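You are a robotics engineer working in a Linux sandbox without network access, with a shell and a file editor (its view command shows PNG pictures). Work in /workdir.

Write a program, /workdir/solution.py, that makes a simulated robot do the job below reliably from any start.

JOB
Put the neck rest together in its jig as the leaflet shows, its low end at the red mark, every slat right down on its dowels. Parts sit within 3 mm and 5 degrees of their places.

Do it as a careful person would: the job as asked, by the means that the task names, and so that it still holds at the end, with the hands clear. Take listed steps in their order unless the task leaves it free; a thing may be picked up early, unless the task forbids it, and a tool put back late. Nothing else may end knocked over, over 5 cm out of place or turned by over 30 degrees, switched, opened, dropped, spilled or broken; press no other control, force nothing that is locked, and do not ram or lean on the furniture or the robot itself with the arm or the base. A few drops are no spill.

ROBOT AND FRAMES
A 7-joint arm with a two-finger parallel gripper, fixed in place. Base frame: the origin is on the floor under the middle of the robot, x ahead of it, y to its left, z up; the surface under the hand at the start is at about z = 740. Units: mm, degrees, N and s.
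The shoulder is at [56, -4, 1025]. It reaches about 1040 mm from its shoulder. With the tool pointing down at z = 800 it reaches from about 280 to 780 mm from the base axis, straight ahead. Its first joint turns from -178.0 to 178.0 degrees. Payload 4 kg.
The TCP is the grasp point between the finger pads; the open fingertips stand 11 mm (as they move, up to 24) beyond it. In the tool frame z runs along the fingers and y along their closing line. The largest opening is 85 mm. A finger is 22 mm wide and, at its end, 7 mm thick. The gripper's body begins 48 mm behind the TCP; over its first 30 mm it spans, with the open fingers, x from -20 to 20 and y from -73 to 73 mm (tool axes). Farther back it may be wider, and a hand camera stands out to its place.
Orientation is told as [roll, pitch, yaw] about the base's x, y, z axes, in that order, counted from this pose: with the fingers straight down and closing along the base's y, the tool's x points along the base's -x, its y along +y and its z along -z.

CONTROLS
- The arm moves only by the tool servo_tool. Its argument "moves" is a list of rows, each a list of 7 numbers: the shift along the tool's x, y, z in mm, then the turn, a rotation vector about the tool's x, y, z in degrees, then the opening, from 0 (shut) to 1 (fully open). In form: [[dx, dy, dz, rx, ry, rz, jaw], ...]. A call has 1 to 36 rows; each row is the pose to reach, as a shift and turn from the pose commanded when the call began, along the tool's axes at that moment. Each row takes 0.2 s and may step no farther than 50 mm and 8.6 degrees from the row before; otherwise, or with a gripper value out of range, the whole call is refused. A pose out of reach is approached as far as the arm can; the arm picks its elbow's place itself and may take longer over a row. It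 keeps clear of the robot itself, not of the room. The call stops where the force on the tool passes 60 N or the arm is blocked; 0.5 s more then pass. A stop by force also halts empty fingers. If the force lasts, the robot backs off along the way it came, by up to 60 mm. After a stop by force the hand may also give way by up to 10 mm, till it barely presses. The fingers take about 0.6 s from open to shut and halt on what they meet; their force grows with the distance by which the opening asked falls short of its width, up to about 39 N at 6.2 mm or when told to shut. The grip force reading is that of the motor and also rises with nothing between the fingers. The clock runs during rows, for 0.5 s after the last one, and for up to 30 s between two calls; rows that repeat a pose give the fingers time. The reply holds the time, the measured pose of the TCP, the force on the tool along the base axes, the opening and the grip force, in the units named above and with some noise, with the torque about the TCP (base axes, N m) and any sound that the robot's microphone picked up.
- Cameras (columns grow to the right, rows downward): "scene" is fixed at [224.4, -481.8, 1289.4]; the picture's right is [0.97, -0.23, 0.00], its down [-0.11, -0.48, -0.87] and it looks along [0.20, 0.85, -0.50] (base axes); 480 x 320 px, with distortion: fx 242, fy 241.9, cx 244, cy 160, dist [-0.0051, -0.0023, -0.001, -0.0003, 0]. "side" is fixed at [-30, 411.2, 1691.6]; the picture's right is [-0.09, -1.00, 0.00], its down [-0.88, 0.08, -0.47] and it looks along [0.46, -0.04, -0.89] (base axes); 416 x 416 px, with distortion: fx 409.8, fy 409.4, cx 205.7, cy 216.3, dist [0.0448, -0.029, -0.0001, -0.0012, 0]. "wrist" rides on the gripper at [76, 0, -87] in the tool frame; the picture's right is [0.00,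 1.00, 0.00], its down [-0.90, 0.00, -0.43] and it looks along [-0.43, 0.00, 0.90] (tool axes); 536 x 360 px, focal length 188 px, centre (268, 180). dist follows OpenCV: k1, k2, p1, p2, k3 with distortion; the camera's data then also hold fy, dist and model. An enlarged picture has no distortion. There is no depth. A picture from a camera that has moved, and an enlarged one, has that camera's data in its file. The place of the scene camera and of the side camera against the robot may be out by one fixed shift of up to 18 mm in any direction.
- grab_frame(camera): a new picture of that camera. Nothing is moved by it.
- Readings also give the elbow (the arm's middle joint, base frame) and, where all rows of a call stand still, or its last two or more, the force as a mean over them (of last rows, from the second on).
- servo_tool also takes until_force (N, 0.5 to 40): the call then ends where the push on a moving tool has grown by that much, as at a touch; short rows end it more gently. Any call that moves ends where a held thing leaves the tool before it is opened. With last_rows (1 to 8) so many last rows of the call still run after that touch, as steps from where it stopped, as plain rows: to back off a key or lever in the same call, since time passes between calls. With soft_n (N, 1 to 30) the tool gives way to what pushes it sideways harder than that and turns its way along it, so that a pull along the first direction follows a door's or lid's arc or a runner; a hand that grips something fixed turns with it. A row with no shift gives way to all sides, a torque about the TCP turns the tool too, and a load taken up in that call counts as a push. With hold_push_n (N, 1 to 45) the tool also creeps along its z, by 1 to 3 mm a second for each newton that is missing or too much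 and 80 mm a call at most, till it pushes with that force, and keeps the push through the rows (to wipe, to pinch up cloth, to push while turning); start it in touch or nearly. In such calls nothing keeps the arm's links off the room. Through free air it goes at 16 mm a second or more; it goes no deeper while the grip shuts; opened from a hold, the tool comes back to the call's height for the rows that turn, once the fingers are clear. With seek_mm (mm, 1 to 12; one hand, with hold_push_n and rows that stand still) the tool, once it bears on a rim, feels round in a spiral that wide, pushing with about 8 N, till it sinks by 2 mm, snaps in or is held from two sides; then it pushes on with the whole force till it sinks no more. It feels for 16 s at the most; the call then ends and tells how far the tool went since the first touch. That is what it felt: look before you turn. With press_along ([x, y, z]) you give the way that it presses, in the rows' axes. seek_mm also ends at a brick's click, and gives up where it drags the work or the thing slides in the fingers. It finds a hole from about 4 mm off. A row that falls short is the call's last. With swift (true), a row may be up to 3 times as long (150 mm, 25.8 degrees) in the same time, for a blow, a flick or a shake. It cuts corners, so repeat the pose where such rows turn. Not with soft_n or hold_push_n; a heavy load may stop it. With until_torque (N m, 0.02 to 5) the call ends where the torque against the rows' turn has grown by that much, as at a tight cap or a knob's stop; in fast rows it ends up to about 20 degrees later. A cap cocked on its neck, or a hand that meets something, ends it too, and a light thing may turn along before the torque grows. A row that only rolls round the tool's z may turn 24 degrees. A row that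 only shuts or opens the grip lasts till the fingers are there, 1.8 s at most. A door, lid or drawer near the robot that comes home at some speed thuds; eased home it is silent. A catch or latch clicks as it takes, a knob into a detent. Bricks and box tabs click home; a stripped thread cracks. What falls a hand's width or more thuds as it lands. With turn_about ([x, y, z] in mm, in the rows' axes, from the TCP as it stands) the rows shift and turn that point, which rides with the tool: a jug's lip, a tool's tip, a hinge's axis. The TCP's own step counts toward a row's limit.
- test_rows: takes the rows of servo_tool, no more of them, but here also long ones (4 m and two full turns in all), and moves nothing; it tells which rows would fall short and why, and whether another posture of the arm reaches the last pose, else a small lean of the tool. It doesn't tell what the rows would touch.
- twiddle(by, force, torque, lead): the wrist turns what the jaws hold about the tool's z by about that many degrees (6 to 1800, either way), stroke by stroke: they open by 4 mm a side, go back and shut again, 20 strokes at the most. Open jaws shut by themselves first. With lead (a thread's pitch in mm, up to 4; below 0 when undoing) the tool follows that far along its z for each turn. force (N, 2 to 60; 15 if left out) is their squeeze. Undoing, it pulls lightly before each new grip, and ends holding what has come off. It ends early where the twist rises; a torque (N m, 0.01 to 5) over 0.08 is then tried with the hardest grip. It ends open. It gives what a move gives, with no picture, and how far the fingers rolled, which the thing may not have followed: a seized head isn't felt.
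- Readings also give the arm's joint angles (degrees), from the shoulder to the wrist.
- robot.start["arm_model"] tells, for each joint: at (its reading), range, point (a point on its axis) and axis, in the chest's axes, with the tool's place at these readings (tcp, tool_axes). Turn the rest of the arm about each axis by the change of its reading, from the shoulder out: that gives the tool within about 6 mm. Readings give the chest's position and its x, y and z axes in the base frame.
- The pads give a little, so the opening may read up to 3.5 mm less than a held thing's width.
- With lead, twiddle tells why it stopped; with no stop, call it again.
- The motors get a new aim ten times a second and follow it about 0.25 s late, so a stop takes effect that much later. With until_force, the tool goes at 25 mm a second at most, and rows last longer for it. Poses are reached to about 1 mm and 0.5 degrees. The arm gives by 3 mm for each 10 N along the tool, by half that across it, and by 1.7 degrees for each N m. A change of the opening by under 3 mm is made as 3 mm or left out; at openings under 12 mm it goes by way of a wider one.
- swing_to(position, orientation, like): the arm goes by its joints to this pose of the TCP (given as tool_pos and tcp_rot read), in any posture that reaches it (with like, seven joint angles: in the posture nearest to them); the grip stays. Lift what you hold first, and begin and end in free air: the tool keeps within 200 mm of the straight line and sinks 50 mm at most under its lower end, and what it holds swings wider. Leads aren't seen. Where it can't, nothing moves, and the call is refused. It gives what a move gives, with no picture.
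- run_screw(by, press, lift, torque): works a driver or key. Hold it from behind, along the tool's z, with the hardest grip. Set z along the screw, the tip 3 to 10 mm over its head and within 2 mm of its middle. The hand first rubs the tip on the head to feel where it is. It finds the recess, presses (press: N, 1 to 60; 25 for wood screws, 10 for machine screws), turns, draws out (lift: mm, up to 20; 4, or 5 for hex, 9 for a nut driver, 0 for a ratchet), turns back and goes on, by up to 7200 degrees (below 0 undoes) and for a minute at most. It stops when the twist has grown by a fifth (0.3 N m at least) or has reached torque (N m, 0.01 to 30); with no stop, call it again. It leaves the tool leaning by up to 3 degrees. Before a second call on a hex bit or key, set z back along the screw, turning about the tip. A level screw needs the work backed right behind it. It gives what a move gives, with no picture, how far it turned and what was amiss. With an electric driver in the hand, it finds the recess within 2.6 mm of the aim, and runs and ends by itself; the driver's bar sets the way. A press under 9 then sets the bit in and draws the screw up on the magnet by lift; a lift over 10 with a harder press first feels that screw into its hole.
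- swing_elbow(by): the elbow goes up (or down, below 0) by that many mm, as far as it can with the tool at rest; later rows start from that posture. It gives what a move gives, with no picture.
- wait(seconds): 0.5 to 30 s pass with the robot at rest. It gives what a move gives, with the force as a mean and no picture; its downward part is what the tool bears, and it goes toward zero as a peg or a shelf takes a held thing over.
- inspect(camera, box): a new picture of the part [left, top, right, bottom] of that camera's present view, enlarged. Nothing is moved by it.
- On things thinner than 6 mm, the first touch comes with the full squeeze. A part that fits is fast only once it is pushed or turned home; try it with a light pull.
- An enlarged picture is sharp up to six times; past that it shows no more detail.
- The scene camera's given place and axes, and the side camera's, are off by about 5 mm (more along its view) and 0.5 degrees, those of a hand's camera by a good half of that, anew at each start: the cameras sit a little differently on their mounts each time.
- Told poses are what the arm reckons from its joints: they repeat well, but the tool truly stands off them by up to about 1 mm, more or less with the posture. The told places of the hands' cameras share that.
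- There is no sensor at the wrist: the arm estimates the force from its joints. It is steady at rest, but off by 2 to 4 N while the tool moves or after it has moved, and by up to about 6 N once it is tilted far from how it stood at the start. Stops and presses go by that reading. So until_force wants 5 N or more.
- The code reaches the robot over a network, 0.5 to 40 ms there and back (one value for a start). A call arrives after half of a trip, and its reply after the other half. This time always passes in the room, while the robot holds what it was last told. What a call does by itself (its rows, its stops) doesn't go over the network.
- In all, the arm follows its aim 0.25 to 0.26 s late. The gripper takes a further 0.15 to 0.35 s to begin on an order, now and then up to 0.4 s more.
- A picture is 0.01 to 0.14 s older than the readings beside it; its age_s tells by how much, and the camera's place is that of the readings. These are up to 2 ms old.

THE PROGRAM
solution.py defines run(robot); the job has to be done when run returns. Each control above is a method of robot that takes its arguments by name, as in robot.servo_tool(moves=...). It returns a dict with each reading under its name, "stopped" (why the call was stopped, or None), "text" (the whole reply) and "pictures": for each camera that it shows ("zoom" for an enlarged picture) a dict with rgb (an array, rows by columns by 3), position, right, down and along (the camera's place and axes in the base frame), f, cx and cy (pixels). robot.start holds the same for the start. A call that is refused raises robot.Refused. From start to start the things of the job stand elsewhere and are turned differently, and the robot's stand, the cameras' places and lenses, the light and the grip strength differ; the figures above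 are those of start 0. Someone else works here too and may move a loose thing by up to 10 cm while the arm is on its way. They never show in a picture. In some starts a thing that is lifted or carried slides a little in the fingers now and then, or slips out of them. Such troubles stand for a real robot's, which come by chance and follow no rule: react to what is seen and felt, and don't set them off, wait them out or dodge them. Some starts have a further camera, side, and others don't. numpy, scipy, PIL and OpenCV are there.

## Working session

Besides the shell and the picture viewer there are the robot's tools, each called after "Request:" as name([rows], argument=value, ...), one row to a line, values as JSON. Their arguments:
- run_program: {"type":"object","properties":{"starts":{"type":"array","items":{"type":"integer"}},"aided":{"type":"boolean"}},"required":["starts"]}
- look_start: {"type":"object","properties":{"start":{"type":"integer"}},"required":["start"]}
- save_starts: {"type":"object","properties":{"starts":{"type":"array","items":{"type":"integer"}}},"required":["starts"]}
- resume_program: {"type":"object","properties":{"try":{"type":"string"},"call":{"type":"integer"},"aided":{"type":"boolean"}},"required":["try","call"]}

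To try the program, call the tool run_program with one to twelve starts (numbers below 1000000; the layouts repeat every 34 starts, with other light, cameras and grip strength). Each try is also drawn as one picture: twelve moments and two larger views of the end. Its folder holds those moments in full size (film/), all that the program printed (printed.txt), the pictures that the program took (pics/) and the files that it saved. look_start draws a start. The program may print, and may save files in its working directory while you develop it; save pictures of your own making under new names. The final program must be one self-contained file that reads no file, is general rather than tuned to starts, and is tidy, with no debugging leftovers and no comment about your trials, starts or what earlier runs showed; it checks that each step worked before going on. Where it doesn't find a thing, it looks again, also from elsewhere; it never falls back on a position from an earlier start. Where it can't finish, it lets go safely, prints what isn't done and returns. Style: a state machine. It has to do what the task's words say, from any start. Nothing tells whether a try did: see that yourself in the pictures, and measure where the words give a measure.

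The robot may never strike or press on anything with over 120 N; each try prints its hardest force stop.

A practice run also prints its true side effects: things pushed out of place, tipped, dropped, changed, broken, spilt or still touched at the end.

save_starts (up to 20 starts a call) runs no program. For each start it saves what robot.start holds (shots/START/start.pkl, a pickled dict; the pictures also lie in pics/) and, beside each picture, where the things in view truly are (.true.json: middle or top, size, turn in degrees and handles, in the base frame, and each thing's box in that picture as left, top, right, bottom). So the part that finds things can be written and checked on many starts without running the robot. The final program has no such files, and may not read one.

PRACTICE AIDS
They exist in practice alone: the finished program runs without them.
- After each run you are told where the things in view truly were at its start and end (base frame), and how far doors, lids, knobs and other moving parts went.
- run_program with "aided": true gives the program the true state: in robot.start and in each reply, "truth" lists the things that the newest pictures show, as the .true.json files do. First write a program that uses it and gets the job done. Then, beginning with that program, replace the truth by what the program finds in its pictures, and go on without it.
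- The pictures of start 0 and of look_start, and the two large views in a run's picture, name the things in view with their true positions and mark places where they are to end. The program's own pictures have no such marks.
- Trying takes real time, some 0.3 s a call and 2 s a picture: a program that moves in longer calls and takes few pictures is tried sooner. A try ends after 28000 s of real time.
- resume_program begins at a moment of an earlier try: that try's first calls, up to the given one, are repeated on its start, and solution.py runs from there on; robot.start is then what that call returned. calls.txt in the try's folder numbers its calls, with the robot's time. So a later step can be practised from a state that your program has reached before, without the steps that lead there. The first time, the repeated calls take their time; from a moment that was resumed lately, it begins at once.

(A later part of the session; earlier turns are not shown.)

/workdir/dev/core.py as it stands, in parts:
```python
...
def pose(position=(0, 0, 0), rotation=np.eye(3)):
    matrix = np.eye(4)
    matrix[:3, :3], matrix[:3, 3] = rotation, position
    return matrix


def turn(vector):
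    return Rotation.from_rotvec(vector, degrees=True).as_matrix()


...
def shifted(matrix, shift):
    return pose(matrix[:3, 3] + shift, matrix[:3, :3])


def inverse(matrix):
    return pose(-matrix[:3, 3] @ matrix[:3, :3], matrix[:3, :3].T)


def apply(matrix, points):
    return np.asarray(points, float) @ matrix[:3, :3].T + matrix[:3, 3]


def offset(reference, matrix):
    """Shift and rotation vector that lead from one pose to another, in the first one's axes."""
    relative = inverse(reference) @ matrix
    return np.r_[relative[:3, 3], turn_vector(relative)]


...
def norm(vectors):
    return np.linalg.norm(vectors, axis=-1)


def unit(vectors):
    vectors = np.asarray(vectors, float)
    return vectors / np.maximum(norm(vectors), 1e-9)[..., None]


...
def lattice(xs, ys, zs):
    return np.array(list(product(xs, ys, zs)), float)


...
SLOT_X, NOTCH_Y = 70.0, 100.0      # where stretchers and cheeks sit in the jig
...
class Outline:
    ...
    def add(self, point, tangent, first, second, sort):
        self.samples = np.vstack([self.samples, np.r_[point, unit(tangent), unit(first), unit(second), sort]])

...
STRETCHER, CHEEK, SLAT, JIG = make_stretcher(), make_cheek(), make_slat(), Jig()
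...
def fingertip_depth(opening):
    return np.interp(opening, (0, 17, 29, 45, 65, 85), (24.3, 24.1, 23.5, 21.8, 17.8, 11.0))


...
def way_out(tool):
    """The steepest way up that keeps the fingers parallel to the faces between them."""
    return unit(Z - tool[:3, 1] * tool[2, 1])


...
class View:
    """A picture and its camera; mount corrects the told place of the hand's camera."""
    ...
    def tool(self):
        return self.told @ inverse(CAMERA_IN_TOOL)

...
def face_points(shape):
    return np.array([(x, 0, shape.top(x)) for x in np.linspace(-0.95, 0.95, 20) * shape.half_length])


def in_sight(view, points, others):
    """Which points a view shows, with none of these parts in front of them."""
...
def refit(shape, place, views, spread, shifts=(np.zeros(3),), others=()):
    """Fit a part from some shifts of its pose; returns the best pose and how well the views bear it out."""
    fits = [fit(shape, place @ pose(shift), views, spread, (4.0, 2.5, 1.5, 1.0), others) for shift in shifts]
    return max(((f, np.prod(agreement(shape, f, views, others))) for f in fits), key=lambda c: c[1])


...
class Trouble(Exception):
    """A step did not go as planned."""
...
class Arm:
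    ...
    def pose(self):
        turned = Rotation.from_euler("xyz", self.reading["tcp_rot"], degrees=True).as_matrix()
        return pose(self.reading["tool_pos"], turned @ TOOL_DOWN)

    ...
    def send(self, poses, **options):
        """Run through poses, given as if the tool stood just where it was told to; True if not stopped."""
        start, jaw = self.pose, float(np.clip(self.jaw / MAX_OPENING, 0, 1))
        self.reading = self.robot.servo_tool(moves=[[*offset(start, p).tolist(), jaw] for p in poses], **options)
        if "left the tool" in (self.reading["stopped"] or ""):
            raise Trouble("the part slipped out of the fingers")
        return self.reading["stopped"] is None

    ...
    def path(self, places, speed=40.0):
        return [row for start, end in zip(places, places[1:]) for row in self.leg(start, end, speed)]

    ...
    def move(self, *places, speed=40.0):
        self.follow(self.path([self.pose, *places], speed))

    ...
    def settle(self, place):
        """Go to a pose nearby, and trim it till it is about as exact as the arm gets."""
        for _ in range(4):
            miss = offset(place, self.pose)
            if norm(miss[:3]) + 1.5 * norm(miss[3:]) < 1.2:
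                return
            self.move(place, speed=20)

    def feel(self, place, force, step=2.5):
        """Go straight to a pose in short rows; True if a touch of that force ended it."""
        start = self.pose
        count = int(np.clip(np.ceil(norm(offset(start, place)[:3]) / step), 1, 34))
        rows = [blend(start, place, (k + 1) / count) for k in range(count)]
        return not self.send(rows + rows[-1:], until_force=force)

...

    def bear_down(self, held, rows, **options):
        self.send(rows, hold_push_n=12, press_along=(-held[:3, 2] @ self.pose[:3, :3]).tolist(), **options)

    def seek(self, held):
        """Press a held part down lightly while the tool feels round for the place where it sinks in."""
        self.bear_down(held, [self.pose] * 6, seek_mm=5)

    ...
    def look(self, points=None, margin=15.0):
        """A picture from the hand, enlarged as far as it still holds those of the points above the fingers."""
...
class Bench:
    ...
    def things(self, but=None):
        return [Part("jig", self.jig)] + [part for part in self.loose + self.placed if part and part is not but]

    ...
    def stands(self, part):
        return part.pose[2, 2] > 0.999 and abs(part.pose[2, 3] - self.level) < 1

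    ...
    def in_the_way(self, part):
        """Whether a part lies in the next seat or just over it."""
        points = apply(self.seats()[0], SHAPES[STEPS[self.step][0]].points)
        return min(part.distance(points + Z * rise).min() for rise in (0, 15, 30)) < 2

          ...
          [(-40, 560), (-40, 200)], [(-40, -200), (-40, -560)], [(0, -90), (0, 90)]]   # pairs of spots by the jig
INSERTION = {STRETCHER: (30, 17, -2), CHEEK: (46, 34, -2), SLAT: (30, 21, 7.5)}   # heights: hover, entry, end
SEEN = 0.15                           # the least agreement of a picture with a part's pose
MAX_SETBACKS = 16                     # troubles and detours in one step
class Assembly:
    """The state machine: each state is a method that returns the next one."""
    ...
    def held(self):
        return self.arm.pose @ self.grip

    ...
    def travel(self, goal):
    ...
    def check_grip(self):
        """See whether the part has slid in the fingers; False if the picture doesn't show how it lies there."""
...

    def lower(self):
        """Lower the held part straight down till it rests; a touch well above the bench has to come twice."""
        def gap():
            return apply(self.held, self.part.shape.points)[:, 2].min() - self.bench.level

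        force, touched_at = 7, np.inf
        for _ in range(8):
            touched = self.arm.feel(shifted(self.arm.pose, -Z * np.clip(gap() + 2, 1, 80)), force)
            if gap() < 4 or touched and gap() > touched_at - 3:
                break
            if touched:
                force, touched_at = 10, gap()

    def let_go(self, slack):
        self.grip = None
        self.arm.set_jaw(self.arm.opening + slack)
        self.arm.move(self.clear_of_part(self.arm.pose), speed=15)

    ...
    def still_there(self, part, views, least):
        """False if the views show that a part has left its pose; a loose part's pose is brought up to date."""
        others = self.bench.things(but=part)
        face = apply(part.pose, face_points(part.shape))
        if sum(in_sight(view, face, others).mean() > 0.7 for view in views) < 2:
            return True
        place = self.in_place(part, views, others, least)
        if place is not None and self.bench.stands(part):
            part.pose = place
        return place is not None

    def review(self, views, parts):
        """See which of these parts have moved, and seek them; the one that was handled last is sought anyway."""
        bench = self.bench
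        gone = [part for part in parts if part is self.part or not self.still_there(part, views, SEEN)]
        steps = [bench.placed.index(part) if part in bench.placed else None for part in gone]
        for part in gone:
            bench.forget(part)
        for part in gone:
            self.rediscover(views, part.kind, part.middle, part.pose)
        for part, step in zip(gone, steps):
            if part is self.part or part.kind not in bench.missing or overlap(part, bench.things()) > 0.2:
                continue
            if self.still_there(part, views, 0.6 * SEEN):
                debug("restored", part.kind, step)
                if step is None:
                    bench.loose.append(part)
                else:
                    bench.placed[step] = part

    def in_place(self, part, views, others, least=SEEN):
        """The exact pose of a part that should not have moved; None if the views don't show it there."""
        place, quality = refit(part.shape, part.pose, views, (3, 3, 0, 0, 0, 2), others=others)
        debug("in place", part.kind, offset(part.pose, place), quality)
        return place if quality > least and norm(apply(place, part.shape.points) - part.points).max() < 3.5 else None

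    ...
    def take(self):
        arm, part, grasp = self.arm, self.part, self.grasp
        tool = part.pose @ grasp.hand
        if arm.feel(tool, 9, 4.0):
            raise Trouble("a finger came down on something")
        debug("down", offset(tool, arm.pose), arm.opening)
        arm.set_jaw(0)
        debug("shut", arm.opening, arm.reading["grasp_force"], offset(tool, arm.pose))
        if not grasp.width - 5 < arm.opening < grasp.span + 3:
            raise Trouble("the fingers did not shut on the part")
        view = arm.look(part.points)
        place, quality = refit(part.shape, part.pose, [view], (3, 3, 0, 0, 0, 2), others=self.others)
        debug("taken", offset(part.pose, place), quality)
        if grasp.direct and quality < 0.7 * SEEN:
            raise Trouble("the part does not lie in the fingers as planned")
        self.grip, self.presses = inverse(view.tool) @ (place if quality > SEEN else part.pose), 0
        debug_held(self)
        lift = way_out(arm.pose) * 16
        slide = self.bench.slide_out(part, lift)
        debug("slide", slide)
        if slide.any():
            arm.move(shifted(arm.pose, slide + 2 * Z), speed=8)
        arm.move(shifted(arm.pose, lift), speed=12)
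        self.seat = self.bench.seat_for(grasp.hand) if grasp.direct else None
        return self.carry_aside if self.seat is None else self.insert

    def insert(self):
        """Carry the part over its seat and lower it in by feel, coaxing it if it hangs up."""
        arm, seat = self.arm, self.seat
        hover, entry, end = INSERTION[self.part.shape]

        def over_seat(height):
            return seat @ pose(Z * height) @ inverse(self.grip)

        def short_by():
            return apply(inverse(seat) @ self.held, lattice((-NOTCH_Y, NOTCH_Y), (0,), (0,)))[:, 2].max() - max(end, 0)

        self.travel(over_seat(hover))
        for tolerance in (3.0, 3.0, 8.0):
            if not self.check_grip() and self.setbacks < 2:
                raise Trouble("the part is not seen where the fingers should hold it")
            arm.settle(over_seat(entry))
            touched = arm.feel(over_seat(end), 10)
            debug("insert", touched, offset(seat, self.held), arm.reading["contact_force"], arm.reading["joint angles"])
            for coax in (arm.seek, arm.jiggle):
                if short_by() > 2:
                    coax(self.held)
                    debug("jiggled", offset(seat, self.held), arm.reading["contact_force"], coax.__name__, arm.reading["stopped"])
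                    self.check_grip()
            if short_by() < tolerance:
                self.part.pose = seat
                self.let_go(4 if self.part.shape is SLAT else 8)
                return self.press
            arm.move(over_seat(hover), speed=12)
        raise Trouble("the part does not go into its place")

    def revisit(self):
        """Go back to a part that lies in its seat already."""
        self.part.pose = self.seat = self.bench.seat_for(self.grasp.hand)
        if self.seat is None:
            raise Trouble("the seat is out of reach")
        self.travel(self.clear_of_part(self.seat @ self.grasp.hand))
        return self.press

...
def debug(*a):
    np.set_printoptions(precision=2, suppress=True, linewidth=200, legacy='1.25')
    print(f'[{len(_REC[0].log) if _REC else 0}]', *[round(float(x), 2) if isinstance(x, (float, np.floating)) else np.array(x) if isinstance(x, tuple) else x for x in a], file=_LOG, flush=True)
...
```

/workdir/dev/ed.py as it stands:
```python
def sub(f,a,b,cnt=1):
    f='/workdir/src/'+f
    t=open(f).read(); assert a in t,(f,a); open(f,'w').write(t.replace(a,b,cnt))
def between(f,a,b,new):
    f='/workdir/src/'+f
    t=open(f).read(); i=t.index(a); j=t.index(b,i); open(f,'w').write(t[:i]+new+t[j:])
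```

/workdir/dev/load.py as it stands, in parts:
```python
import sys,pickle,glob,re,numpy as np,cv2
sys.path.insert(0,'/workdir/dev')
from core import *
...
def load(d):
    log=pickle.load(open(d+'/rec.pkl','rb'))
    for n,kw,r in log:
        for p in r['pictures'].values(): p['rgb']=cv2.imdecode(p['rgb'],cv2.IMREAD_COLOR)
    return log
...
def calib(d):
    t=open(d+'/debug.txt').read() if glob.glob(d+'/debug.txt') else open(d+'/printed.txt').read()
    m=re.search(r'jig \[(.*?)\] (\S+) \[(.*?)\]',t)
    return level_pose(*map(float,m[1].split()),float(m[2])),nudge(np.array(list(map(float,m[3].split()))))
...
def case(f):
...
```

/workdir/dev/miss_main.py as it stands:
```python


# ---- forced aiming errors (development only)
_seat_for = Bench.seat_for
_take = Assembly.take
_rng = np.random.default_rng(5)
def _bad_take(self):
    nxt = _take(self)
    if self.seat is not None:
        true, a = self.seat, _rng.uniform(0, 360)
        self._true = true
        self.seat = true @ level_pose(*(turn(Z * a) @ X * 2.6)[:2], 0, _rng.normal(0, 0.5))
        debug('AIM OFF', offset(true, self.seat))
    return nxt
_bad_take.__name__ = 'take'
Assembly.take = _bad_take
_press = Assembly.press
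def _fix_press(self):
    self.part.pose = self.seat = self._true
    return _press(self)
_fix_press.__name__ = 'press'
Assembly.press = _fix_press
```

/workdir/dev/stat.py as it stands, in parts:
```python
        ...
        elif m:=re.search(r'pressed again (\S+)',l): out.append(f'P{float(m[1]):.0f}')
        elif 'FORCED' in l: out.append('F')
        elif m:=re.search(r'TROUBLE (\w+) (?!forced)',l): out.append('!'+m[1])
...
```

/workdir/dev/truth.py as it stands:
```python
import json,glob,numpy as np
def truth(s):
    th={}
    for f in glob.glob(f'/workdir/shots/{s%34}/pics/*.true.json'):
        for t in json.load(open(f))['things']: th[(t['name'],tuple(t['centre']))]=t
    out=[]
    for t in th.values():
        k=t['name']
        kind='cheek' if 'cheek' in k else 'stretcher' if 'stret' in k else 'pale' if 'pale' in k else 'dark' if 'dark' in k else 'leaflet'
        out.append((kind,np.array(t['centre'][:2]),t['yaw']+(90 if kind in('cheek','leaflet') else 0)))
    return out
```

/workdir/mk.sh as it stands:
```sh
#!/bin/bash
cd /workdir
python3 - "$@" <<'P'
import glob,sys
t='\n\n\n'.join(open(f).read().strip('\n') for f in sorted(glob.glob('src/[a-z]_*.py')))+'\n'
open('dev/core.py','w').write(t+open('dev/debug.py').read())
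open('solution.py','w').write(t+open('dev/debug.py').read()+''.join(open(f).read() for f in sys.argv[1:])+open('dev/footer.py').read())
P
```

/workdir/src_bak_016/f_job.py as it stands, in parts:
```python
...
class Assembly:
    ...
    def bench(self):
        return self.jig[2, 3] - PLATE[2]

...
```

```bash
cd /workdir; cat > dev/mkpitch.py <<'E'
from load import *
out=[]
for d in sorted(glob.glob('runs/02[347]*')):
    L=open(d+'/debug.txt').read().split('\n'); log=pickle.load(open(d+'/rec.pkl','rb')); jig,m=calib(d)
    hover=None; cur=[]; last=None
    for l in L:
        if mm:=re.match(r'\[(\d+)\] HELD (\w+) \[(.*?)\] (\S+) (\S+)',l):
            last=(int(mm[1]),mm[2],np.array(list(map(float,mm[3].split()))),float(mm[4]))
            if hover and hover[-1]=='coaxed':
                g=lambda i:(list(log[i-1][2]['pictures'].values())[0])
                cur.append(dict(d=d,kind=last[1],hover=hover[:4],p0=g(hover[0]),p1=g(last[0]),m=m,i=last[0],line=line)); hover=hover[:4]
        elif re.match(r'\[(\d+)\] insert',l): hover=last
        elif re.match(r'\[(\d+)\] jiggled',l) and hover: hover=hover[:4]+('coaxed',); line=l
        elif mm:=re.match(r'\[(\d+)\] pressed (-?\d\S+)',l):
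            if cur: cur[-1]['pressed']=float(mm[2])
            out+=cur; cur=[]; hover=None
        elif '== step' in l: out+=cur; cur=[]; hover=None
    out+=cur
out=[c for c in out if c['kind'] in('pale','dark')]
pickle.dump(out,open('dev/pitch.pkl','wb')); print(len(out))
E
python3 dev/mkpitch.py; cat > dev/t6.py <<'E'
from load import *
import time
for c in pickle.load(open('dev/pitch.pkl','rb')):
    vs=[View({**p,'rgb':cv2.imdecode(p['rgb'],cv2.IMREAD_COLOR)},c['m'],29) for p in (c['p0'],c['p1'])]
    _,kind,centre,yaw=c['hover']; x=turn(Z*yaw)@X; y=vs[0].tool[:3,1]; y=unit(y-x*(x@y)); y*=np.sign(np.cross(x,y)[2])
    place=pose(centre,np.column_stack([x,y,np.cross(x,y)]))@pose(-7.5*Z)
    place,q0=refit(SLAT,place,vs[:1],(0.3,0.3,0.3,0.3,0.3,0.3))
    before=vs[1].tool@inverse(vs[0].tool)@place
    tip=apply(inverse(before)@vs[1].tool,Z*18); pivot=pose((tip[0],0,9))
    res=[]
    for a in range(-6,7,2):
        p,q=refit(SLAT,before@pivot@pose(rotation=turn(Y*a))@inverse(pivot),vs[1:],(0.3,0.3,0.3,0.3,1,0.4)); res.append((q,p))
    q,p=max(res,key=lambda r:r[0])
    ends=apply(p,lattice((-100,100),(0,),(0,)))[:,2]
    print(c['d'][5:],c['i'],'z',c['line'].split('[')[2].split()[2],'P',c.get('pressed'),f'q0 {q0:.2f} q {q:.2f}',offset(before,p),'rise',round(ends[1]-ends[0],1),np.array([r[0] for r in res]))
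E
python3 dev/t6.py
```

```text
66
023_start17 352 z 23.26 P None q0 0.60 q 0.52 [ 0.89  0.23  0.37 -0.03 -4.93 -0.38] rise 13.9 [0.52 0.47 0.1  0.14 0.03 0.03 0.  ]
023_start17 361 z 24.71 P None q0 0.58 q 0.58 [-0.01 -0.05  0.05  0.01 -0.6   0.27] rise 1.9 [0.1  0.27 0.54 0.58 0.5  0.16 0.03]
023_start17 370 z 25.1 P None q0 0.57 q 0.59 [ 0.11 -0.03  0.12  0.01 -1.18  0.01] rise 2.3 [0.06 0.39 0.59 0.58 0.37 0.09 0.04]
023_start17 409 z 24.31 P None q0 0.62 q 0.57 [ 0.72  0.14  0.29 -0.02 -3.7  -0.41] rise 11.6 [0.52 0.57 0.41 0.13 0.08 0.05 0.07]
023_start17 418 z 25.32 P None q0 0.54 q 0.57 [ 0.07  0.02  0.11  0.   -1.27  0.06] rise 1.9 [0.08 0.21 0.57 0.57 0.4  0.09 0.08]
023_start17 427 z 25.3 P None q0 0.56 q 0.60 [ 0.07  0.02  0.11  0.   -1.08 -0.16] rise 1.8 [0.06 0.19 0.6  0.59 0.35 0.1  0.09]
023_start17 473 z 24.86 P None q0 0.61 q 0.62 [ 0.58  0.17  0.17 -0.03 -3.24 -0.22] rise 10.2 [0.43 0.62 0.59 0.24 0.12 0.12 0.08]
023_start17 482 z 23.18 P None q0 0.56 q 0.60 [ 0.12 -0.03  0.15  0.01 -1.56 -0.08] rise 3.9 [0.11 0.22 0.6  0.57 0.27 0.06 0.09]
023_start17 491 z 23.17 P None q0 0.53 q 0.58 [ 0.16 -0.08  0.14  0.02 -1.76 -0.02] rise 3.4 [0.17 0.38 0.58 0.55 0.22 0.13 0.09]
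023_start17 523 z 24.38 P None q0 0.62 q 0.59 [ 0.69  0.16  0.22 -0.03 -3.77 -0.1 ] rise 11.3 [0.49 0.59 0.47 0.15 0.1  0.11 0.1 ]
023_start17 532 z 25.03 P None q0 0.61 q 0.61 [ 0.07 -0.01  0.08  0.01 -1.13 -0.1 ] rise 2.8 [0.1  0.22 0.61 0.6  0.37 0.11 0.1 ]
023_start17 541 z 24.72 P None q0 0.54 q 0.55 [ 0.07  0.05  0.11 -0.   -1.22 -0.06] rise 2.4 [0.07 0.32 0.55 0.54 0.35 0.11 0.09]
023_start17 627 z 7.37 P 6.88 q0 0.73 q 0.78 [ 0.68 -0.01  0.21 -0.02 -5.01  0.98] rise 17.5 [0.72 0.78 0.74 0.3  0.13 0.13 0.06]
023_start17 657 z 21.82 P None q0 0.75 q 0.79 [-0.74  0.11  0.29 -0.01  4.77  0.09] rise -13.6 [0.11 0.1  0.12 0.08 0.73 0.79 0.77]
023_start17 663 z 19.35 P None q0 0.14 q 0.47 [-0.5  -0.01  0.31  0.01  4.29  0.37] rise -7.6 [0.06 0.04 0.02 0.12 0.39 0.47 0.23]
023_start17 672 z 20.08 P None q0 0.12 q 0.68 [-0.79  0.15  0.31 -0.01  6.46  0.4 ] rise -14.8 [0.06 0.07 0.1  0.05 0.38 0.64 0.68]
024_start10 454 z 7.51 P 0.88 q0 0.48 q 0.51 [-0.19 -0.06  0.06  0.01  0.72  0.01] rise -3.0 [0.07 0.16 0.46 0.51 0.51 0.36 0.16]
024_start10 639 z 14.27 P None q0 0.58 q 0.66 [-0.05  0.16  0.   -0.03  0.58 -0.17] rise -0.9 [0.1  0.29 0.48 0.66 0.5  0.46 0.06]
024_start10 646 z 7.33 P 6.56 q0 0.49 q 0.67 [ 0.7   0.    0.3  -0.   -4.14 -0.09] rise 11.5 [0.65 0.67 0.59 0.05 0.07 0.04 0.  ]
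024_start10 680 z 10.76 P 8.72 q0 0.64 q 0.70 [ 0.44  0.08 -0.18 -0.02 -2.89 -0.04] rise 8.8 [0.55 0.7  0.7  0.51 0.14 0.07 0.06]
024_start10 742 z 6.89 P 6.73 q0 0.47 q 0.67 [-0.47  0.    0.26 -0.01  3.09 -0.41] rise -10.3 [0.04 0.06 0.03 0.54 0.66 0.67 0.38]
024_start10 771 z 2.87 P 0.54 q0 0.63 q 0.61 [-0.1  -0.18 -0.13  0.03  0.87 -0.12] rise -0.4 [0.04 0.14 0.49 0.61 0.59 0.47 0.1 ]
024_start10 797 z 14.66 P None q0 0.55 q 0.53 [ 0.15  0.   -0.1   0.   -0.68 -0.06] rise 0.6 [0.23 0.29 0.53 0.53 0.5  0.23 0.21]
024_start10 803 z 0.23 P 0.74 q0 0.52 q 0.34 [ 0.55 -0.25 -0.01  0.06 -2.75 -0.71] rise 7.7 [0.23 0.34 0.31 0.24 0.27 0.26 0.16]
024_start10 837 z 15.44 P None q0 0.62 q 0.68 [ 0.02 -0.03  0.02  0.01  0.11  0.04] rise -0.2 [0.29 0.4  0.62 0.68 0.67 0.45 0.18]
024_start10 843 z 15.44 P None q0 0.69 q 0.71 [ 0.06 -0.03  0.01  0.01  0.28  0.06] rise 0.6 [0.32 0.43 0.66 0.71 0.69 0.52 0.16]
024_start10 850 z 15.34 P 0.73 q0 0.70 q 0.71 [ 0.06 -0.01  0.01  0.    0.22  0.04] rise -0.8 [0.31 0.45 0.68 0.71 0.7  0.5  0.16]
027_start10 1394 z 0.18 P 0.44 q0 0.58 q 0.68 [-0.15  0.09 -0.05 -0.01  1.13 -0.17] rise 0.7 [0.17 0.34 0.58 0.68 0.68 0.64 0.24]
027_start10 1416 z -0.59 P 0.51 q0 0.53 q 0.44 [-0.3   0.06  0.04 -0.01  1.06  0.01] rise -4.2 [0.04 0.08 0.42 0.39 0.44 0.41 0.18]
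027_start10 1483 z 5.21 P 0.4 q0 0.65 q 0.67 [-0.08 -0.04 -0.05  0.01  0.82  0.08] rise -5.2 [0.06 0.23 0.53 0.67 0.65 0.41 0.12]
027_start10 1506 z -0.07 P 0.4 q0 0.49 q 0.41 [-0.    0.05 -0.04 -0.01 -0.7  -0.17] rise 6.6 [0.09 0.2  0.34 0.41 0.33 0.2  0.28]
027_start10 1529 z 1.25 P 1.01 q0 0.59 q 0.66 [-0.01  0.02  0.02 -0.01  0.03  0.07] rise 0.0 [0.07 0.23 0.64 0.66 0.65 0.49 0.37]
027_start27 128 z 0.04 P -0.36 q0 0.64 q 0.75 [-0.07  0.01  0.01 -0.01 -0.02 -0.08] rise 0.1 [0.47 0.54 0.73 0.75 0.74 0.68 0.34]
027_start27 151 z 6.39 P 0.25 q0 0.57 q 0.61 [ 0.61  0.05  0.27 -0.01 -4.03  0.04] rise 4.6 [0.61 0.61 0.61 0.49 0.23 0.19 0.14]
027_start27 172 z 6.77 P 6.84 q0 0.70 q 0.77 [ 0.71  0.08  0.28 -0.02 -3.85  0.58] rise 15.3 [0.77 0.77 0.73 0.28 0.08 0.13 0.12]
027_start27 207 z 6.84 P 8.15 q0 0.73 q 0.75 [ 0.61 -0.12 -0.02  0.05 -2.44 -0.22] rise 12.9 [0.72 0.75 0.74 0.53 0.3  0.11 0.09]
027_start27 240 z 0.27 P 0.11 q0 0.64 q 0.75 [ 0.01 -0.07  0.12  0.02  1.   -0.11] rise -2.3 [0.06 0.19 0.73 0.75 0.74 0.31 0.07]
027_start27 262 z 7.11 P None q0 0.66 q 0.74 [ 0.34 -0.02  0.09 -0.02 -2.59  0.18] rise 14.7 [0.35 0.74 0.73 0.71 0.19 0.17 0.11]
027_start27 264 z 7.36 P None q0 0.66 q 0.68 [ 0.17  0.03  0.14 -0.01 -2.19 -0.05] rise 14.5 [0.35 0.6  0.68 0.67 0.33 0.03 0.13]
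027_start27 272 z -0.67 P -0.28 q0 0.75 q 0.82 [ 0.47  0.07  0.19 -0.01 -4.29 -0.28] rise 6.8 [0.72 0.82 0.81 0.67 0.13 0.12 0.12]
027_start27 301 z 6.13 P -0.05 q0 0.64 q 0.80 [-0.41 -0.06  0.08  0.02  1.18  0.27] rise -6.2 [0.17 0.1  0.26 0.76 0.8  0.76 0.34]
027_start27 323 z 5.26 P -0.28 q0 0.58 q 0.78 [-0.12  0.02 -0.09 -0.    1.2   0.16] rise -7.1 [0.13 0.37 0.67 0.78 0.77 0.68 0.25]
027_start27 346 z -0.07 P 0.19 q0 0.59 q 0.41 [ 0.25 -0.03  0.    0.   -0.31  0.18] rise 1.0 [0.15 0.31 0.41 0.4  0.33 0.21 0.13]
027_start27 368 z -0.06 P 0.52 q0 0.64 q 0.69 [-0.67  0.11 -0.13 -0.03  3.71  0.02] rise 0.6 [0.09 0.09 0.43 0.59 0.67 0.69 0.69]
027_start5 151 z 7.68 P None q0 0.61 q 0.74 [-0.39 -0.12  0.15  0.03  3.14  0.13] rise -13.7 [0.11 0.09 0.58 0.72 0.74 0.74 0.68]
027_start5 153 z 11.42 P None q0 0.61 q 0.72 [-0.31 -0.13  0.16  0.03  3.24  0.25] rise -14.5 [0.11 0.07 0.64 0.71 0.72 0.71 0.61]
027_start5 160 z 17.74 P None q0 0.59 q 0.73 [ 0.6   0.14 -0.04 -0.03 -2.85 -0.03] rise 7.4 [0.71 0.73 0.72 0.69 0.43 0.13 0.08]
027_start5 162 z 12.51 P None q0 0.59 q 0.73 [ 0.62  0.22 -0.03 -0.05 -2.82 -0.31] rise 7.4 [0.72 0.73 0.72 0.68 0.34 0.16 0.06]
027_start5 168 z -0.69 P 0.18 q0 0.65 q 0.76 [ 0.3   0.03  0.06 -0.01 -1.32  0.19] rise -2.3 [0.7  0.75 0.76 0.75 0.67 0.21 0.12]
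027_start5 191 z 8.01 P None q0 0.53 q 0.48 [ 0.41  0.04 -0.06 -0.01 -2.3  -0.1 ] rise 13.1 [0.29 0.45 0.48 0.43 0.46 0.25 0.09]
027_start5 193 z 7.67 P 9.06 q0 0.53 q 0.48 [ 0.41 -0.01 -0.05  0.   -2.39  0.1 ] rise 13.1 [0.18 0.47 0.48 0.32 0.41 0.17 0.12]
027_start5 320 z 2.38 P None q0 0.74 q 0.08 [ 0.53  0.29  0.16 -0.06 -4.31  1.01] rise 17.5 [0.06 0.08 0.07 0.   0.01 0.01 0.01]
027_start5 322 z 6.13 P None q0 0.74 q 0.06 [ 0.69 -0.27  0.27  0.05 -4.9  -0.57] rise 18.8 [0.04 0.06 0.   0.01 0.   0.   0.  ]
027_start5 328 z 2.86 P None q0 0.32 q 0.17 [ 0.91 -0.2   0.27  0.05 -6.3  -0.34] rise 21.1 [0.17 0.1  0.06 0.01 0.   0.01 0.03]
027_start5 330 z 0.46 P None q0 0.32 q 0.11 [ 0.93 -0.06  0.27  0.01 -6.17 -0.09] rise 21.2 [0.11 0.05 0.02 0.01 0.   0.01 0.01]
027_start5 336 z 3.45 P None q0 0.26 q 0.05 [-0.32  0.28 -0.01 -0.06  1.56  0.57] rise -4.2 [0.04 0.04 0.03 0.04 0.05 0.04 0.02]
027_start5 338 z 4.14 P None q0 0.26 q 0.05 [ 0.67 -0.27 -0.08  0.05 -9.35 -0.39] rise 32.8 [0.02 0.05 0.03 0.02 0.04 0.03 0.03]
027_start5 658 z -0.06 P 0.29 q0 0.64 q 0.73 [ 0.04 -0.    0.06  0.    0.61  0.16] rise -0.6 [0.08 0.65 0.72 0.73 0.72 0.61 0.2 ]
027_start5 680 z 8.32 P None q0 0.57 q 0.51 [-0.72  0.02 -0.07 -0.01  3.64 -0.1 ] rise -16.7 [0.12 0.09 0.36 0.35 0.23 0.51 0.47]
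027_start5 682 z 7.13 P 8.99 q0 0.57 q 0.53 [-0.67  0.01 -0.03 -0.01  3.23 -0.09] rise -15.3 [0.12 0.15 0.39 0.42 0.43 0.53 0.48]
027_start5 713 z 2.99 P 0.61 q0 0.64 q 0.46 [ 0.33 -0.05  0.03  0.01 -1.41 -0.02] rise 2.0 [0.08 0.37 0.46 0.41 0.45 0.43 0.33]
027_start5 736 z 7.11 P None q0 0.63 q 0.70 [-0.14 -0.04  0.1   0.    0.91  0.07] rise -12.8 [0.14 0.1  0.53 0.7  0.69 0.6  0.42]
027_start5 738 z 7.12 P 0.38 q0 0.63 q 0.72 [-0.25 -0.01 -0.    0.01  0.9   0.23] rise -13.2 [0.16 0.13 0.6  0.72 0.72 0.63 0.41]
027_start5 809 z 2.79 P 0.55 q0 0.67 q 0.76 [ 0.01  0.01  0.03 -0.    0.04  0.02] rise -0.3 [0.15 0.31 0.74 0.76 0.75 0.22 0.08]
027_start5 833 z 0.51 P 0.6 q0 0.70 q 0.38 [-0.04  0.01 -0.05  0.    0.73  0.09] rise 1.4 [0.09 0.16 0.27 0.38 0.38 0.31 0.1 ]
027_start5 856 z 0.38 P 0.47 q0 0.56 q 0.78 [-0.34 -0.08 -0.01  0.01  1.42  0.17] rise 0.2 [0.12 0.26 0.7  0.76 0.78 0.77 0.73]
```

```bash
cd /workdir; cp -r src src_bak_027; cat > /tmp/e.py <<'E'
import sys; sys.path.insert(0,'/workdir/dev')
from ed import *
sub('g_job.py','''INSERTION = {STRETCHER: (30, 17, -2), CHEEK: (46, 34, -2), SLAT: (30, 21, 7.5)}   # heights: hover, entry, end
''','''# Heights over a seat: to hover, to begin feeling, to go down to, and under which both ends count as in.
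INSERTION = {STRETCHER: (30, 17, -2, 4), CHEEK: (46, 34, -2, 4), SLAT: (30, 21, 7.5, 11.5)}
''')
sub('g_job.py','''    def lower(self):
''','''    def check_ends(self, seat):
        """See how the part has tipped in the fingers; returns how far its ends are off a seat, the lower one first."""
        if not self.holding:
            raise Trouble("the part is no longer in the fingers")
        shape, view = self.part.shape, self.arm.look(apply(self.held, self.part.shape.points))
        pads, before = pose(Z * (fingertip_depth(self.arm.opening) - 7)), view.tool @ self.grip

        def tipped(angle):
            return pads @ pose(rotation=turn(self.grip[:3, 1] * angle)) @ inverse(pads) @ self.grip

        fits = {angle: refit(shape, view.tool @ tipped(angle), [view], (0.3, 0.3, 0.3, 0.3, 1, 0.4))
                for angle in range(-6, 7, 2)}
        place, quality = fits[max(fits, key=lambda angle: fits[angle][1] - abs(angle) / 100)]
        if quality > SEEN:
            self.grip = tipped(offset(before, place)[4])
        ends = lattice((-NOTCH_Y, NOTCH_Y), (0,), (0,))
        low, high = sorted(apply(inverse(seat) @ self.held, ends) - ends, key=lambda end: end[2])
        debug("ends", low, high, offset(before, place)[4], quality)
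        return low, high + Z * min(low[2], 0)

    def level_out(self):
        """Raise the held part's lower end, which frees it if it is wedged on a dowel or in a notch."""
        pitch = np.clip(np.degrees(np.arcsin(self.held[2, 0])), -6, 6)
        if abs(pitch) > 1:
            place = shifted(self.held @ pose(rotation=turn(Y * pitch)), Z * 120 * np.radians(abs(pitch)))
            self.arm.move(place @ inverse(self.grip), speed=4)

    def lower(self):
''')
between('g_job.py','''    def insert(self):''','''    def revisit(self):''','''    def insert(self):
        """Carry the part over its seat and lower it in by feel; an end that gets in alone shows where to aim."""
        arm, aim = self.arm, self.seat
        hover, entry, end, inside = INSERTION[self.part.shape]

        def over_seat(height):
            return aim @ pose(Z * height) @ inverse(self.grip)

        self.travel(over_seat(hover))
        for _ in range(5):
            if not self.check_grip() and self.setbacks < 2:
                raise Trouble("the part is not seen where the fingers should hold it")
            arm.settle(over_seat(entry))
            touched = arm.feel(over_seat(end), 10)
            debug("insert", touched, offset(self.seat, self.held), arm.reading["contact_force"], arm.reading["joint angles"])
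            low, high = self.check_ends(self.seat)
            for _ in range(2):
                if inside < high[2] < low[2] + 5:
                    arm.seek(self.held)
                    debug("jiggled", offset(self.seat, self.held), arm.reading["contact_force"], arm.reading["stopped"])
                    low, high = self.check_ends(self.seat)
            if high[2] < inside:
                self.part.pose = self.seat
                self.let_go(4 if self.part.shape is SLAT else 8)
                return self.press
            aim = self.seat @ pose(np.clip(low, -3, 3) * (1, 1, 0) * (high[2] > low[2] + 5))
            self.level_out()
            arm.move(over_seat(hover), speed=12)
        raise Trouble("the part does not go into its place")

''')
sub('g_job.py','''        lift = way_out(arm.pose) * 16
''','''        if self.bench.in_the_way(part):
            self.level_out()
        lift = way_out(arm.pose) * 16
''')
between('g_job.py','''        if sum(in_sight(view, face, others)''','''    def review(''','''        clear = [view for view in views if in_sight(view, face, others).mean() > 0.7]
        if len(clear) < 2:
            return True
        place = self.in_place(part, views, others, least)
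        if place is None:
            return sum(self.in_place(part, [view], others, least, 4.5) is not None for view in clear) >= 2
        if self.bench.stands(part):
            part.pose = place
        return True

''')
sub('g_job.py','others, least=SEEN):','others, least=SEEN, within=3.5):')
sub('g_job.py','''        return place if quality > least and norm(apply(place, part.shape.points) - part.points).max() < 3.5 else None''',
'''        moved = norm(apply(place, part.shape.points) - part.points).max()
        return place if quality > least and moved < within else None''')
sub('e_arm.py','''    def bear_down(self, held, rows, **options):
        self.send(rows, hold_push_n=12,''','''    def bear_down(self, held, rows, **options):
        self.send(rows, hold_push_n=10,''')
E
python3 /tmp/e.py; ./mk.sh; cat > dev/regstill.py <<'E'
from load import *
import core,collections
core.debug=lambda *a:None
n=collections.Counter(); seen=set()
for f in sorted(sum((glob.glob(a) for a in sys.argv[1:]),[])):
    ids=tuple(pickle.load(open(f,'rb'))[0]); key=(f.split('/')[1],ids)
    if key in seen or len(ids)<3: continue
    seen.add(key)
    vs,kind,near,level,known,res,b,T=case(f)
    job=Assembly.__new__(Assembly); job.bench=b
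    for part in b.uncovered:
        c=apply(part.pose,Z*part.shape.height/2)
        err=min([norm(c-t['centre']) for t in T if part.kind in t['name']]+[999])
        face=apply(part.pose,face_points(part.shape)); others=b.things(but=part)
        if sum(in_sight(v,face,others).mean()>0.7 for v in vs)<2 or err>4: continue
        p0=part.pose.copy()
        old=job.in_place(part,vs,others) is not None; new=job.still_there(part,vs,SEEN); n['all']+=1; n['old gone']+=not old; n['new gone']+=not new
        if not new: print(f,part.kind,c,round(err,1),[round(refit(part.shape,p0,[v],(3,3,0,0,0,2),others=others)[1],2) for v in vs],[round(in_sight(v,face,others).mean(),2) for v in vs])
        for name,d in (('x10',10*X),('x25',25*X),('y8',8*Y),('y30',30*Y)):
            part.pose=p0@pose(d)
            face=apply(part.pose,face_points(part.shape))
            if sum(in_sight(v,face,others).mean()>0.7 for v in vs)>=2:
                n[name+' old']+=job.in_place(part,vs,others) is not None; n[name]+=job.still_there(part,vs,SEEN)
        part.pose=p0
print(dict(n))
E
time python3 dev/regstill.py 'runs/02[347]*/astray*.pkl'
```

```text
{'all': 278, 'old gone': 3, 'new gone': 0, 'x10 old': 53, 'x10': 96, 'y8 old': 11, 'y8': 27, 'y30 old': 38, 'y30': 41, 'x25 old': 14, 'x25': 33}
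real	7m59.262s
user	7m49.604s
sys	0m0.928s
```

```bash
cd /workdir; cat > /tmp/e.py <<'E'
import sys; sys.path.insert(0,'/workdir/dev')
from ed import *
sub('g_job.py','[view], others, least, 4.5)','[view], others, 1.6 * least, 4.5)')
E
python3 /tmp/e.py; sed -i "s/elif 'FORCED' in l/elif m:=re.search(r'\\\\] ends \\\\[(.*?)\\\\] \\\\[(.*?)\\\\]',l):\n            a,b=float(m[1].split()[2]),float(m[2].split()[2]); out.append(f'({a:.0f}~{b:.0f})' if b-a>4.5 else '')\n        elif 'FORCED' in l/" dev/stat.py; cat dev/stat.py; ./mk.sh dev/miss_main.py
```

```text
import sys,glob,re
for d in sorted(glob.glob(sys.argv[1])):
    try: L=open(d+'/debug.txt').read().split('\n')
    except: continue
    out=[]
    for l in L:
        if m:=re.search(r'== step (\d+)',l): out.append(f' {m[1]}:')
        elif m:=re.search(r'\] insert (\w+) \[(.*?)\]',l):
            z=float(m[2].split()[2]); out.append(f'{"T" if m[1]=="True" else ""}{z:.0f}')
        elif m:=re.search(r'\] jiggled \[(.*?)\]',l): out.append(f'j{float(m[1].split()[2]):.0f},')
        elif m:=re.search(r'pressed again (\S+)',l): out.append(f'P{float(m[1]):.0f}')
        elif m:=re.search(r'\] ends \[(.*?)\] \[(.*?)\]',l):
            a,b=float(m[1].split()[2]),float(m[2].split()[2]); out.append(f'({a:.0f}~{b:.0f})' if b-a>4.5 else '')
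        elif 'FORCED' in l: out.append('F')
        elif m:=re.search(r'TROUBLE (\w+) (?!forced)',l): out.append('!'+m[1])
    print(d[5:],''.join(out))
```

Request:
run_program(starts=[5,27,10], aided=true)

```text
start 5: the program ran to its end; ended at 675 s after 371 calls; force stops 0; side effects: none; picture: runs/028_start5/film.png
truly, at the start (base frame, mm): notched stretcher middle [430.0, 16.0, 754.0], turned 0.0 degrees; notched stretcher middle [435.0, 69.0, 754.0], turned -1.0 degrees; dowelled cheek middle [425.0, 240.0, 793.0], turned -88.0 degrees; dowelled cheek middle [461.0, 314.0, 793.0], turned -84.0 degrees; pale drilled slat middle [429.0, -333.0, 747.0], turned -4.0 degrees; dark drilled slat middle [437.0, -515.0, 747.0], turned 178.0 degrees; pale drilled slat middle [499.0, -406.0, 747.0], turned 2.0 degrees; pale drilled slat middle [470.0, -458.0, 747.0], turned 0.0 degrees; pale drilled slat middle [457.0, 128.0, 747.0], turned -2.0 degrees; dark drilled slat middle [470.0, 191.0, 747.0], turned 0.0 degrees; pale drilled slat middle [433.0, -628.0, 747.0], turned 20.0 degrees; leaflet middle [812.0, -44.0, 873.0], turned -88.0 degrees
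truly, at the end (base frame, mm): notched stretcher middle [545.0, -150.0, 766.0], turned -90.0 degrees; notched stretcher middle [405.0, -151.0, 766.0], turned -90.0 degrees; dowelled cheek middle [474.0, -51.0, 805.0], turned -90.0 degrees; dowelled cheek middle [475.0, -250.0, 805.0], turned -90.0 degrees; pale drilled slat middle [358.0, -151.0, 793.0], turned -90.0 degrees; dark drilled slat middle [397.0, -151.0, 798.0], turned -90.0 degrees; pale drilled slat middle [435.0, -150.0, 807.0], turned 90.0 degrees; pale drilled slat middle [472.0, -150.0, 820.0], turned 90.0 degrees; pale drilled slat middle [509.0, -150.0, 835.0], turned 90.0 degrees; dark drilled slat middle [548.0, -150.0, 847.0], turned -90.0 degrees; pale drilled slat middle [590.0, -150.0, 851.0], turned -90.0 degrees
In state 'insert': the part does not go into its place

start 27: the program ran to its end; ended at 666 s after 371 calls; force stops 0; side effects: none; picture: runs/028_start27/film.png
truly, at the start (base frame, mm): notched stretcher middle [254.0, 601.0, 754.0], turned 46.0 degrees; notched stretcher middle [227.0, 628.0, 754.0], turned 43.0 degrees; dowelled cheek middle [134.0, 777.0, 793.0], turned -47.0 degrees; dowelled cheek middle [49.0, 813.0, 793.0], turned -39.0 degrees; pale drilled slat middle [527.0, 339.0, 747.0], turned 41.0 degrees; dark drilled slat middle [693.0, 187.0, 747.0], turned 42.0 degrees; pale drilled slat middle [558.0, 284.0, 747.0], turned 47.0 degrees; pale drilled slat middle [626.0, 253.0, 747.0], turned 43.0 degrees; pale drilled slat middle [190.0, 661.0, 747.0], turned 48.0 degrees; dark drilled slat middle [161.0, 728.0, 747.0], turned 41.0 degrees; pale drilled slat middle [736.0, 142.0, 747.0], turned 46.0 degrees
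truly, at the end (base frame, mm): notched stretcher middle [456.0, 526.0, 766.0], turned 135.0 degrees; notched stretcher middle [357.0, 427.0, 766.0], turned 135.0 degrees; dowelled cheek middle [477.0, 406.0, 805.0], turned -45.0 degrees; dowelled cheek middle [335.0, 548.0, 805.0], turned -45.0 degrees; pale drilled slat middle [324.0, 394.0, 793.0], turned 135.0 degrees; dark drilled slat middle [351.0, 422.0, 798.0], turned 135.0 degrees; pale drilled slat middle [378.0, 449.0, 807.0], turned 135.0 degrees; pale drilled slat middle [404.0, 475.0, 820.0], turned 135.0 degrees; pale drilled slat middle [431.0, 501.0, 835.0], turned 135.0 degrees; dark drilled slat middle [459.0, 529.0, 847.0], turned 135.0 degrees; pale drilled slat middle [488.0, 558.0, 851.0], turned 135.0 degrees
In state 'insert': the part does not go into its place

start 10: the program ran to its end; ended at 1208 s after 602 calls; force stops 0; side effects: none; picture: runs/028_start10/film.png
truly, at the start (base frame, mm): notched stretcher middle [419.0, 29.0, 754.0], turned -3.0 degrees; notched stretcher middle [487.0, 78.0, 754.0], turned -3.0 degrees; dowelled cheek middle [470.0, 244.0, 793.0], turned -87.0 degrees; dowelled cheek middle [471.0, 338.0, 793.0], turned -98.0 degrees; pale drilled slat middle [502.0, -326.0, 747.0], turned -167.0 degrees; dark drilled slat middle [510.0, -544.0, 747.0], turned -6.0 degrees; pale drilled slat middle [534.0, -410.0, 747.0], turned 0.0 degrees; pale drilled slat middle [498.0, -457.0, 747.0], turned -1.0 degrees; pale drilled slat middle [474.0, 126.0, 747.0], turned 1.0 degrees; dark drilled slat middle [443.0, 189.0, 747.0], turned -177.0 degrees; pale drilled slat middle [433.0, -618.0, 747.0], turned 2.0 degrees
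truly, at the end (base frame, mm): notched stretcher middle [545.0, -151.0, 766.0], turned -90.0 degrees; notched stretcher middle [405.0, -150.0, 766.0], turned -90.0 degrees; dowelled cheek middle [474.0, -50.0, 805.0], turned -90.0 degrees; dowelled cheek middle [474.0, -250.0, 805.0], turned -90.0 degrees; pale drilled slat middle [358.0, -150.0, 793.0], turned 90.0 degrees; dark drilled slat middle [397.0, -150.0, 798.0], turned 90.0 degrees; pale drilled slat middle [472.0, -150.0, 820.0], turned -90.0 degrees; pale drilled slat middle [509.0, -150.0, 835.0], turned 90.0 degrees; pale drilled slat middle [590.0, -151.0, 851.0], turned -90.0 degrees; dark drilled slat middle [548.0, -151.0, 847.0], turned 90.0 degrees; pale drilled slat middle [435.0, -150.0, 807.0], turned 90.0 degrees
In state 'insert': the part does not go into its place
In state 'insert': the part does not go into its place
In state 'insert': the part slipped out of the fingers
In state 'insert': the part does not go into its place
In state 'insert': the part slipped out of the fingers
In state 'insert': the part does not go into its place
```

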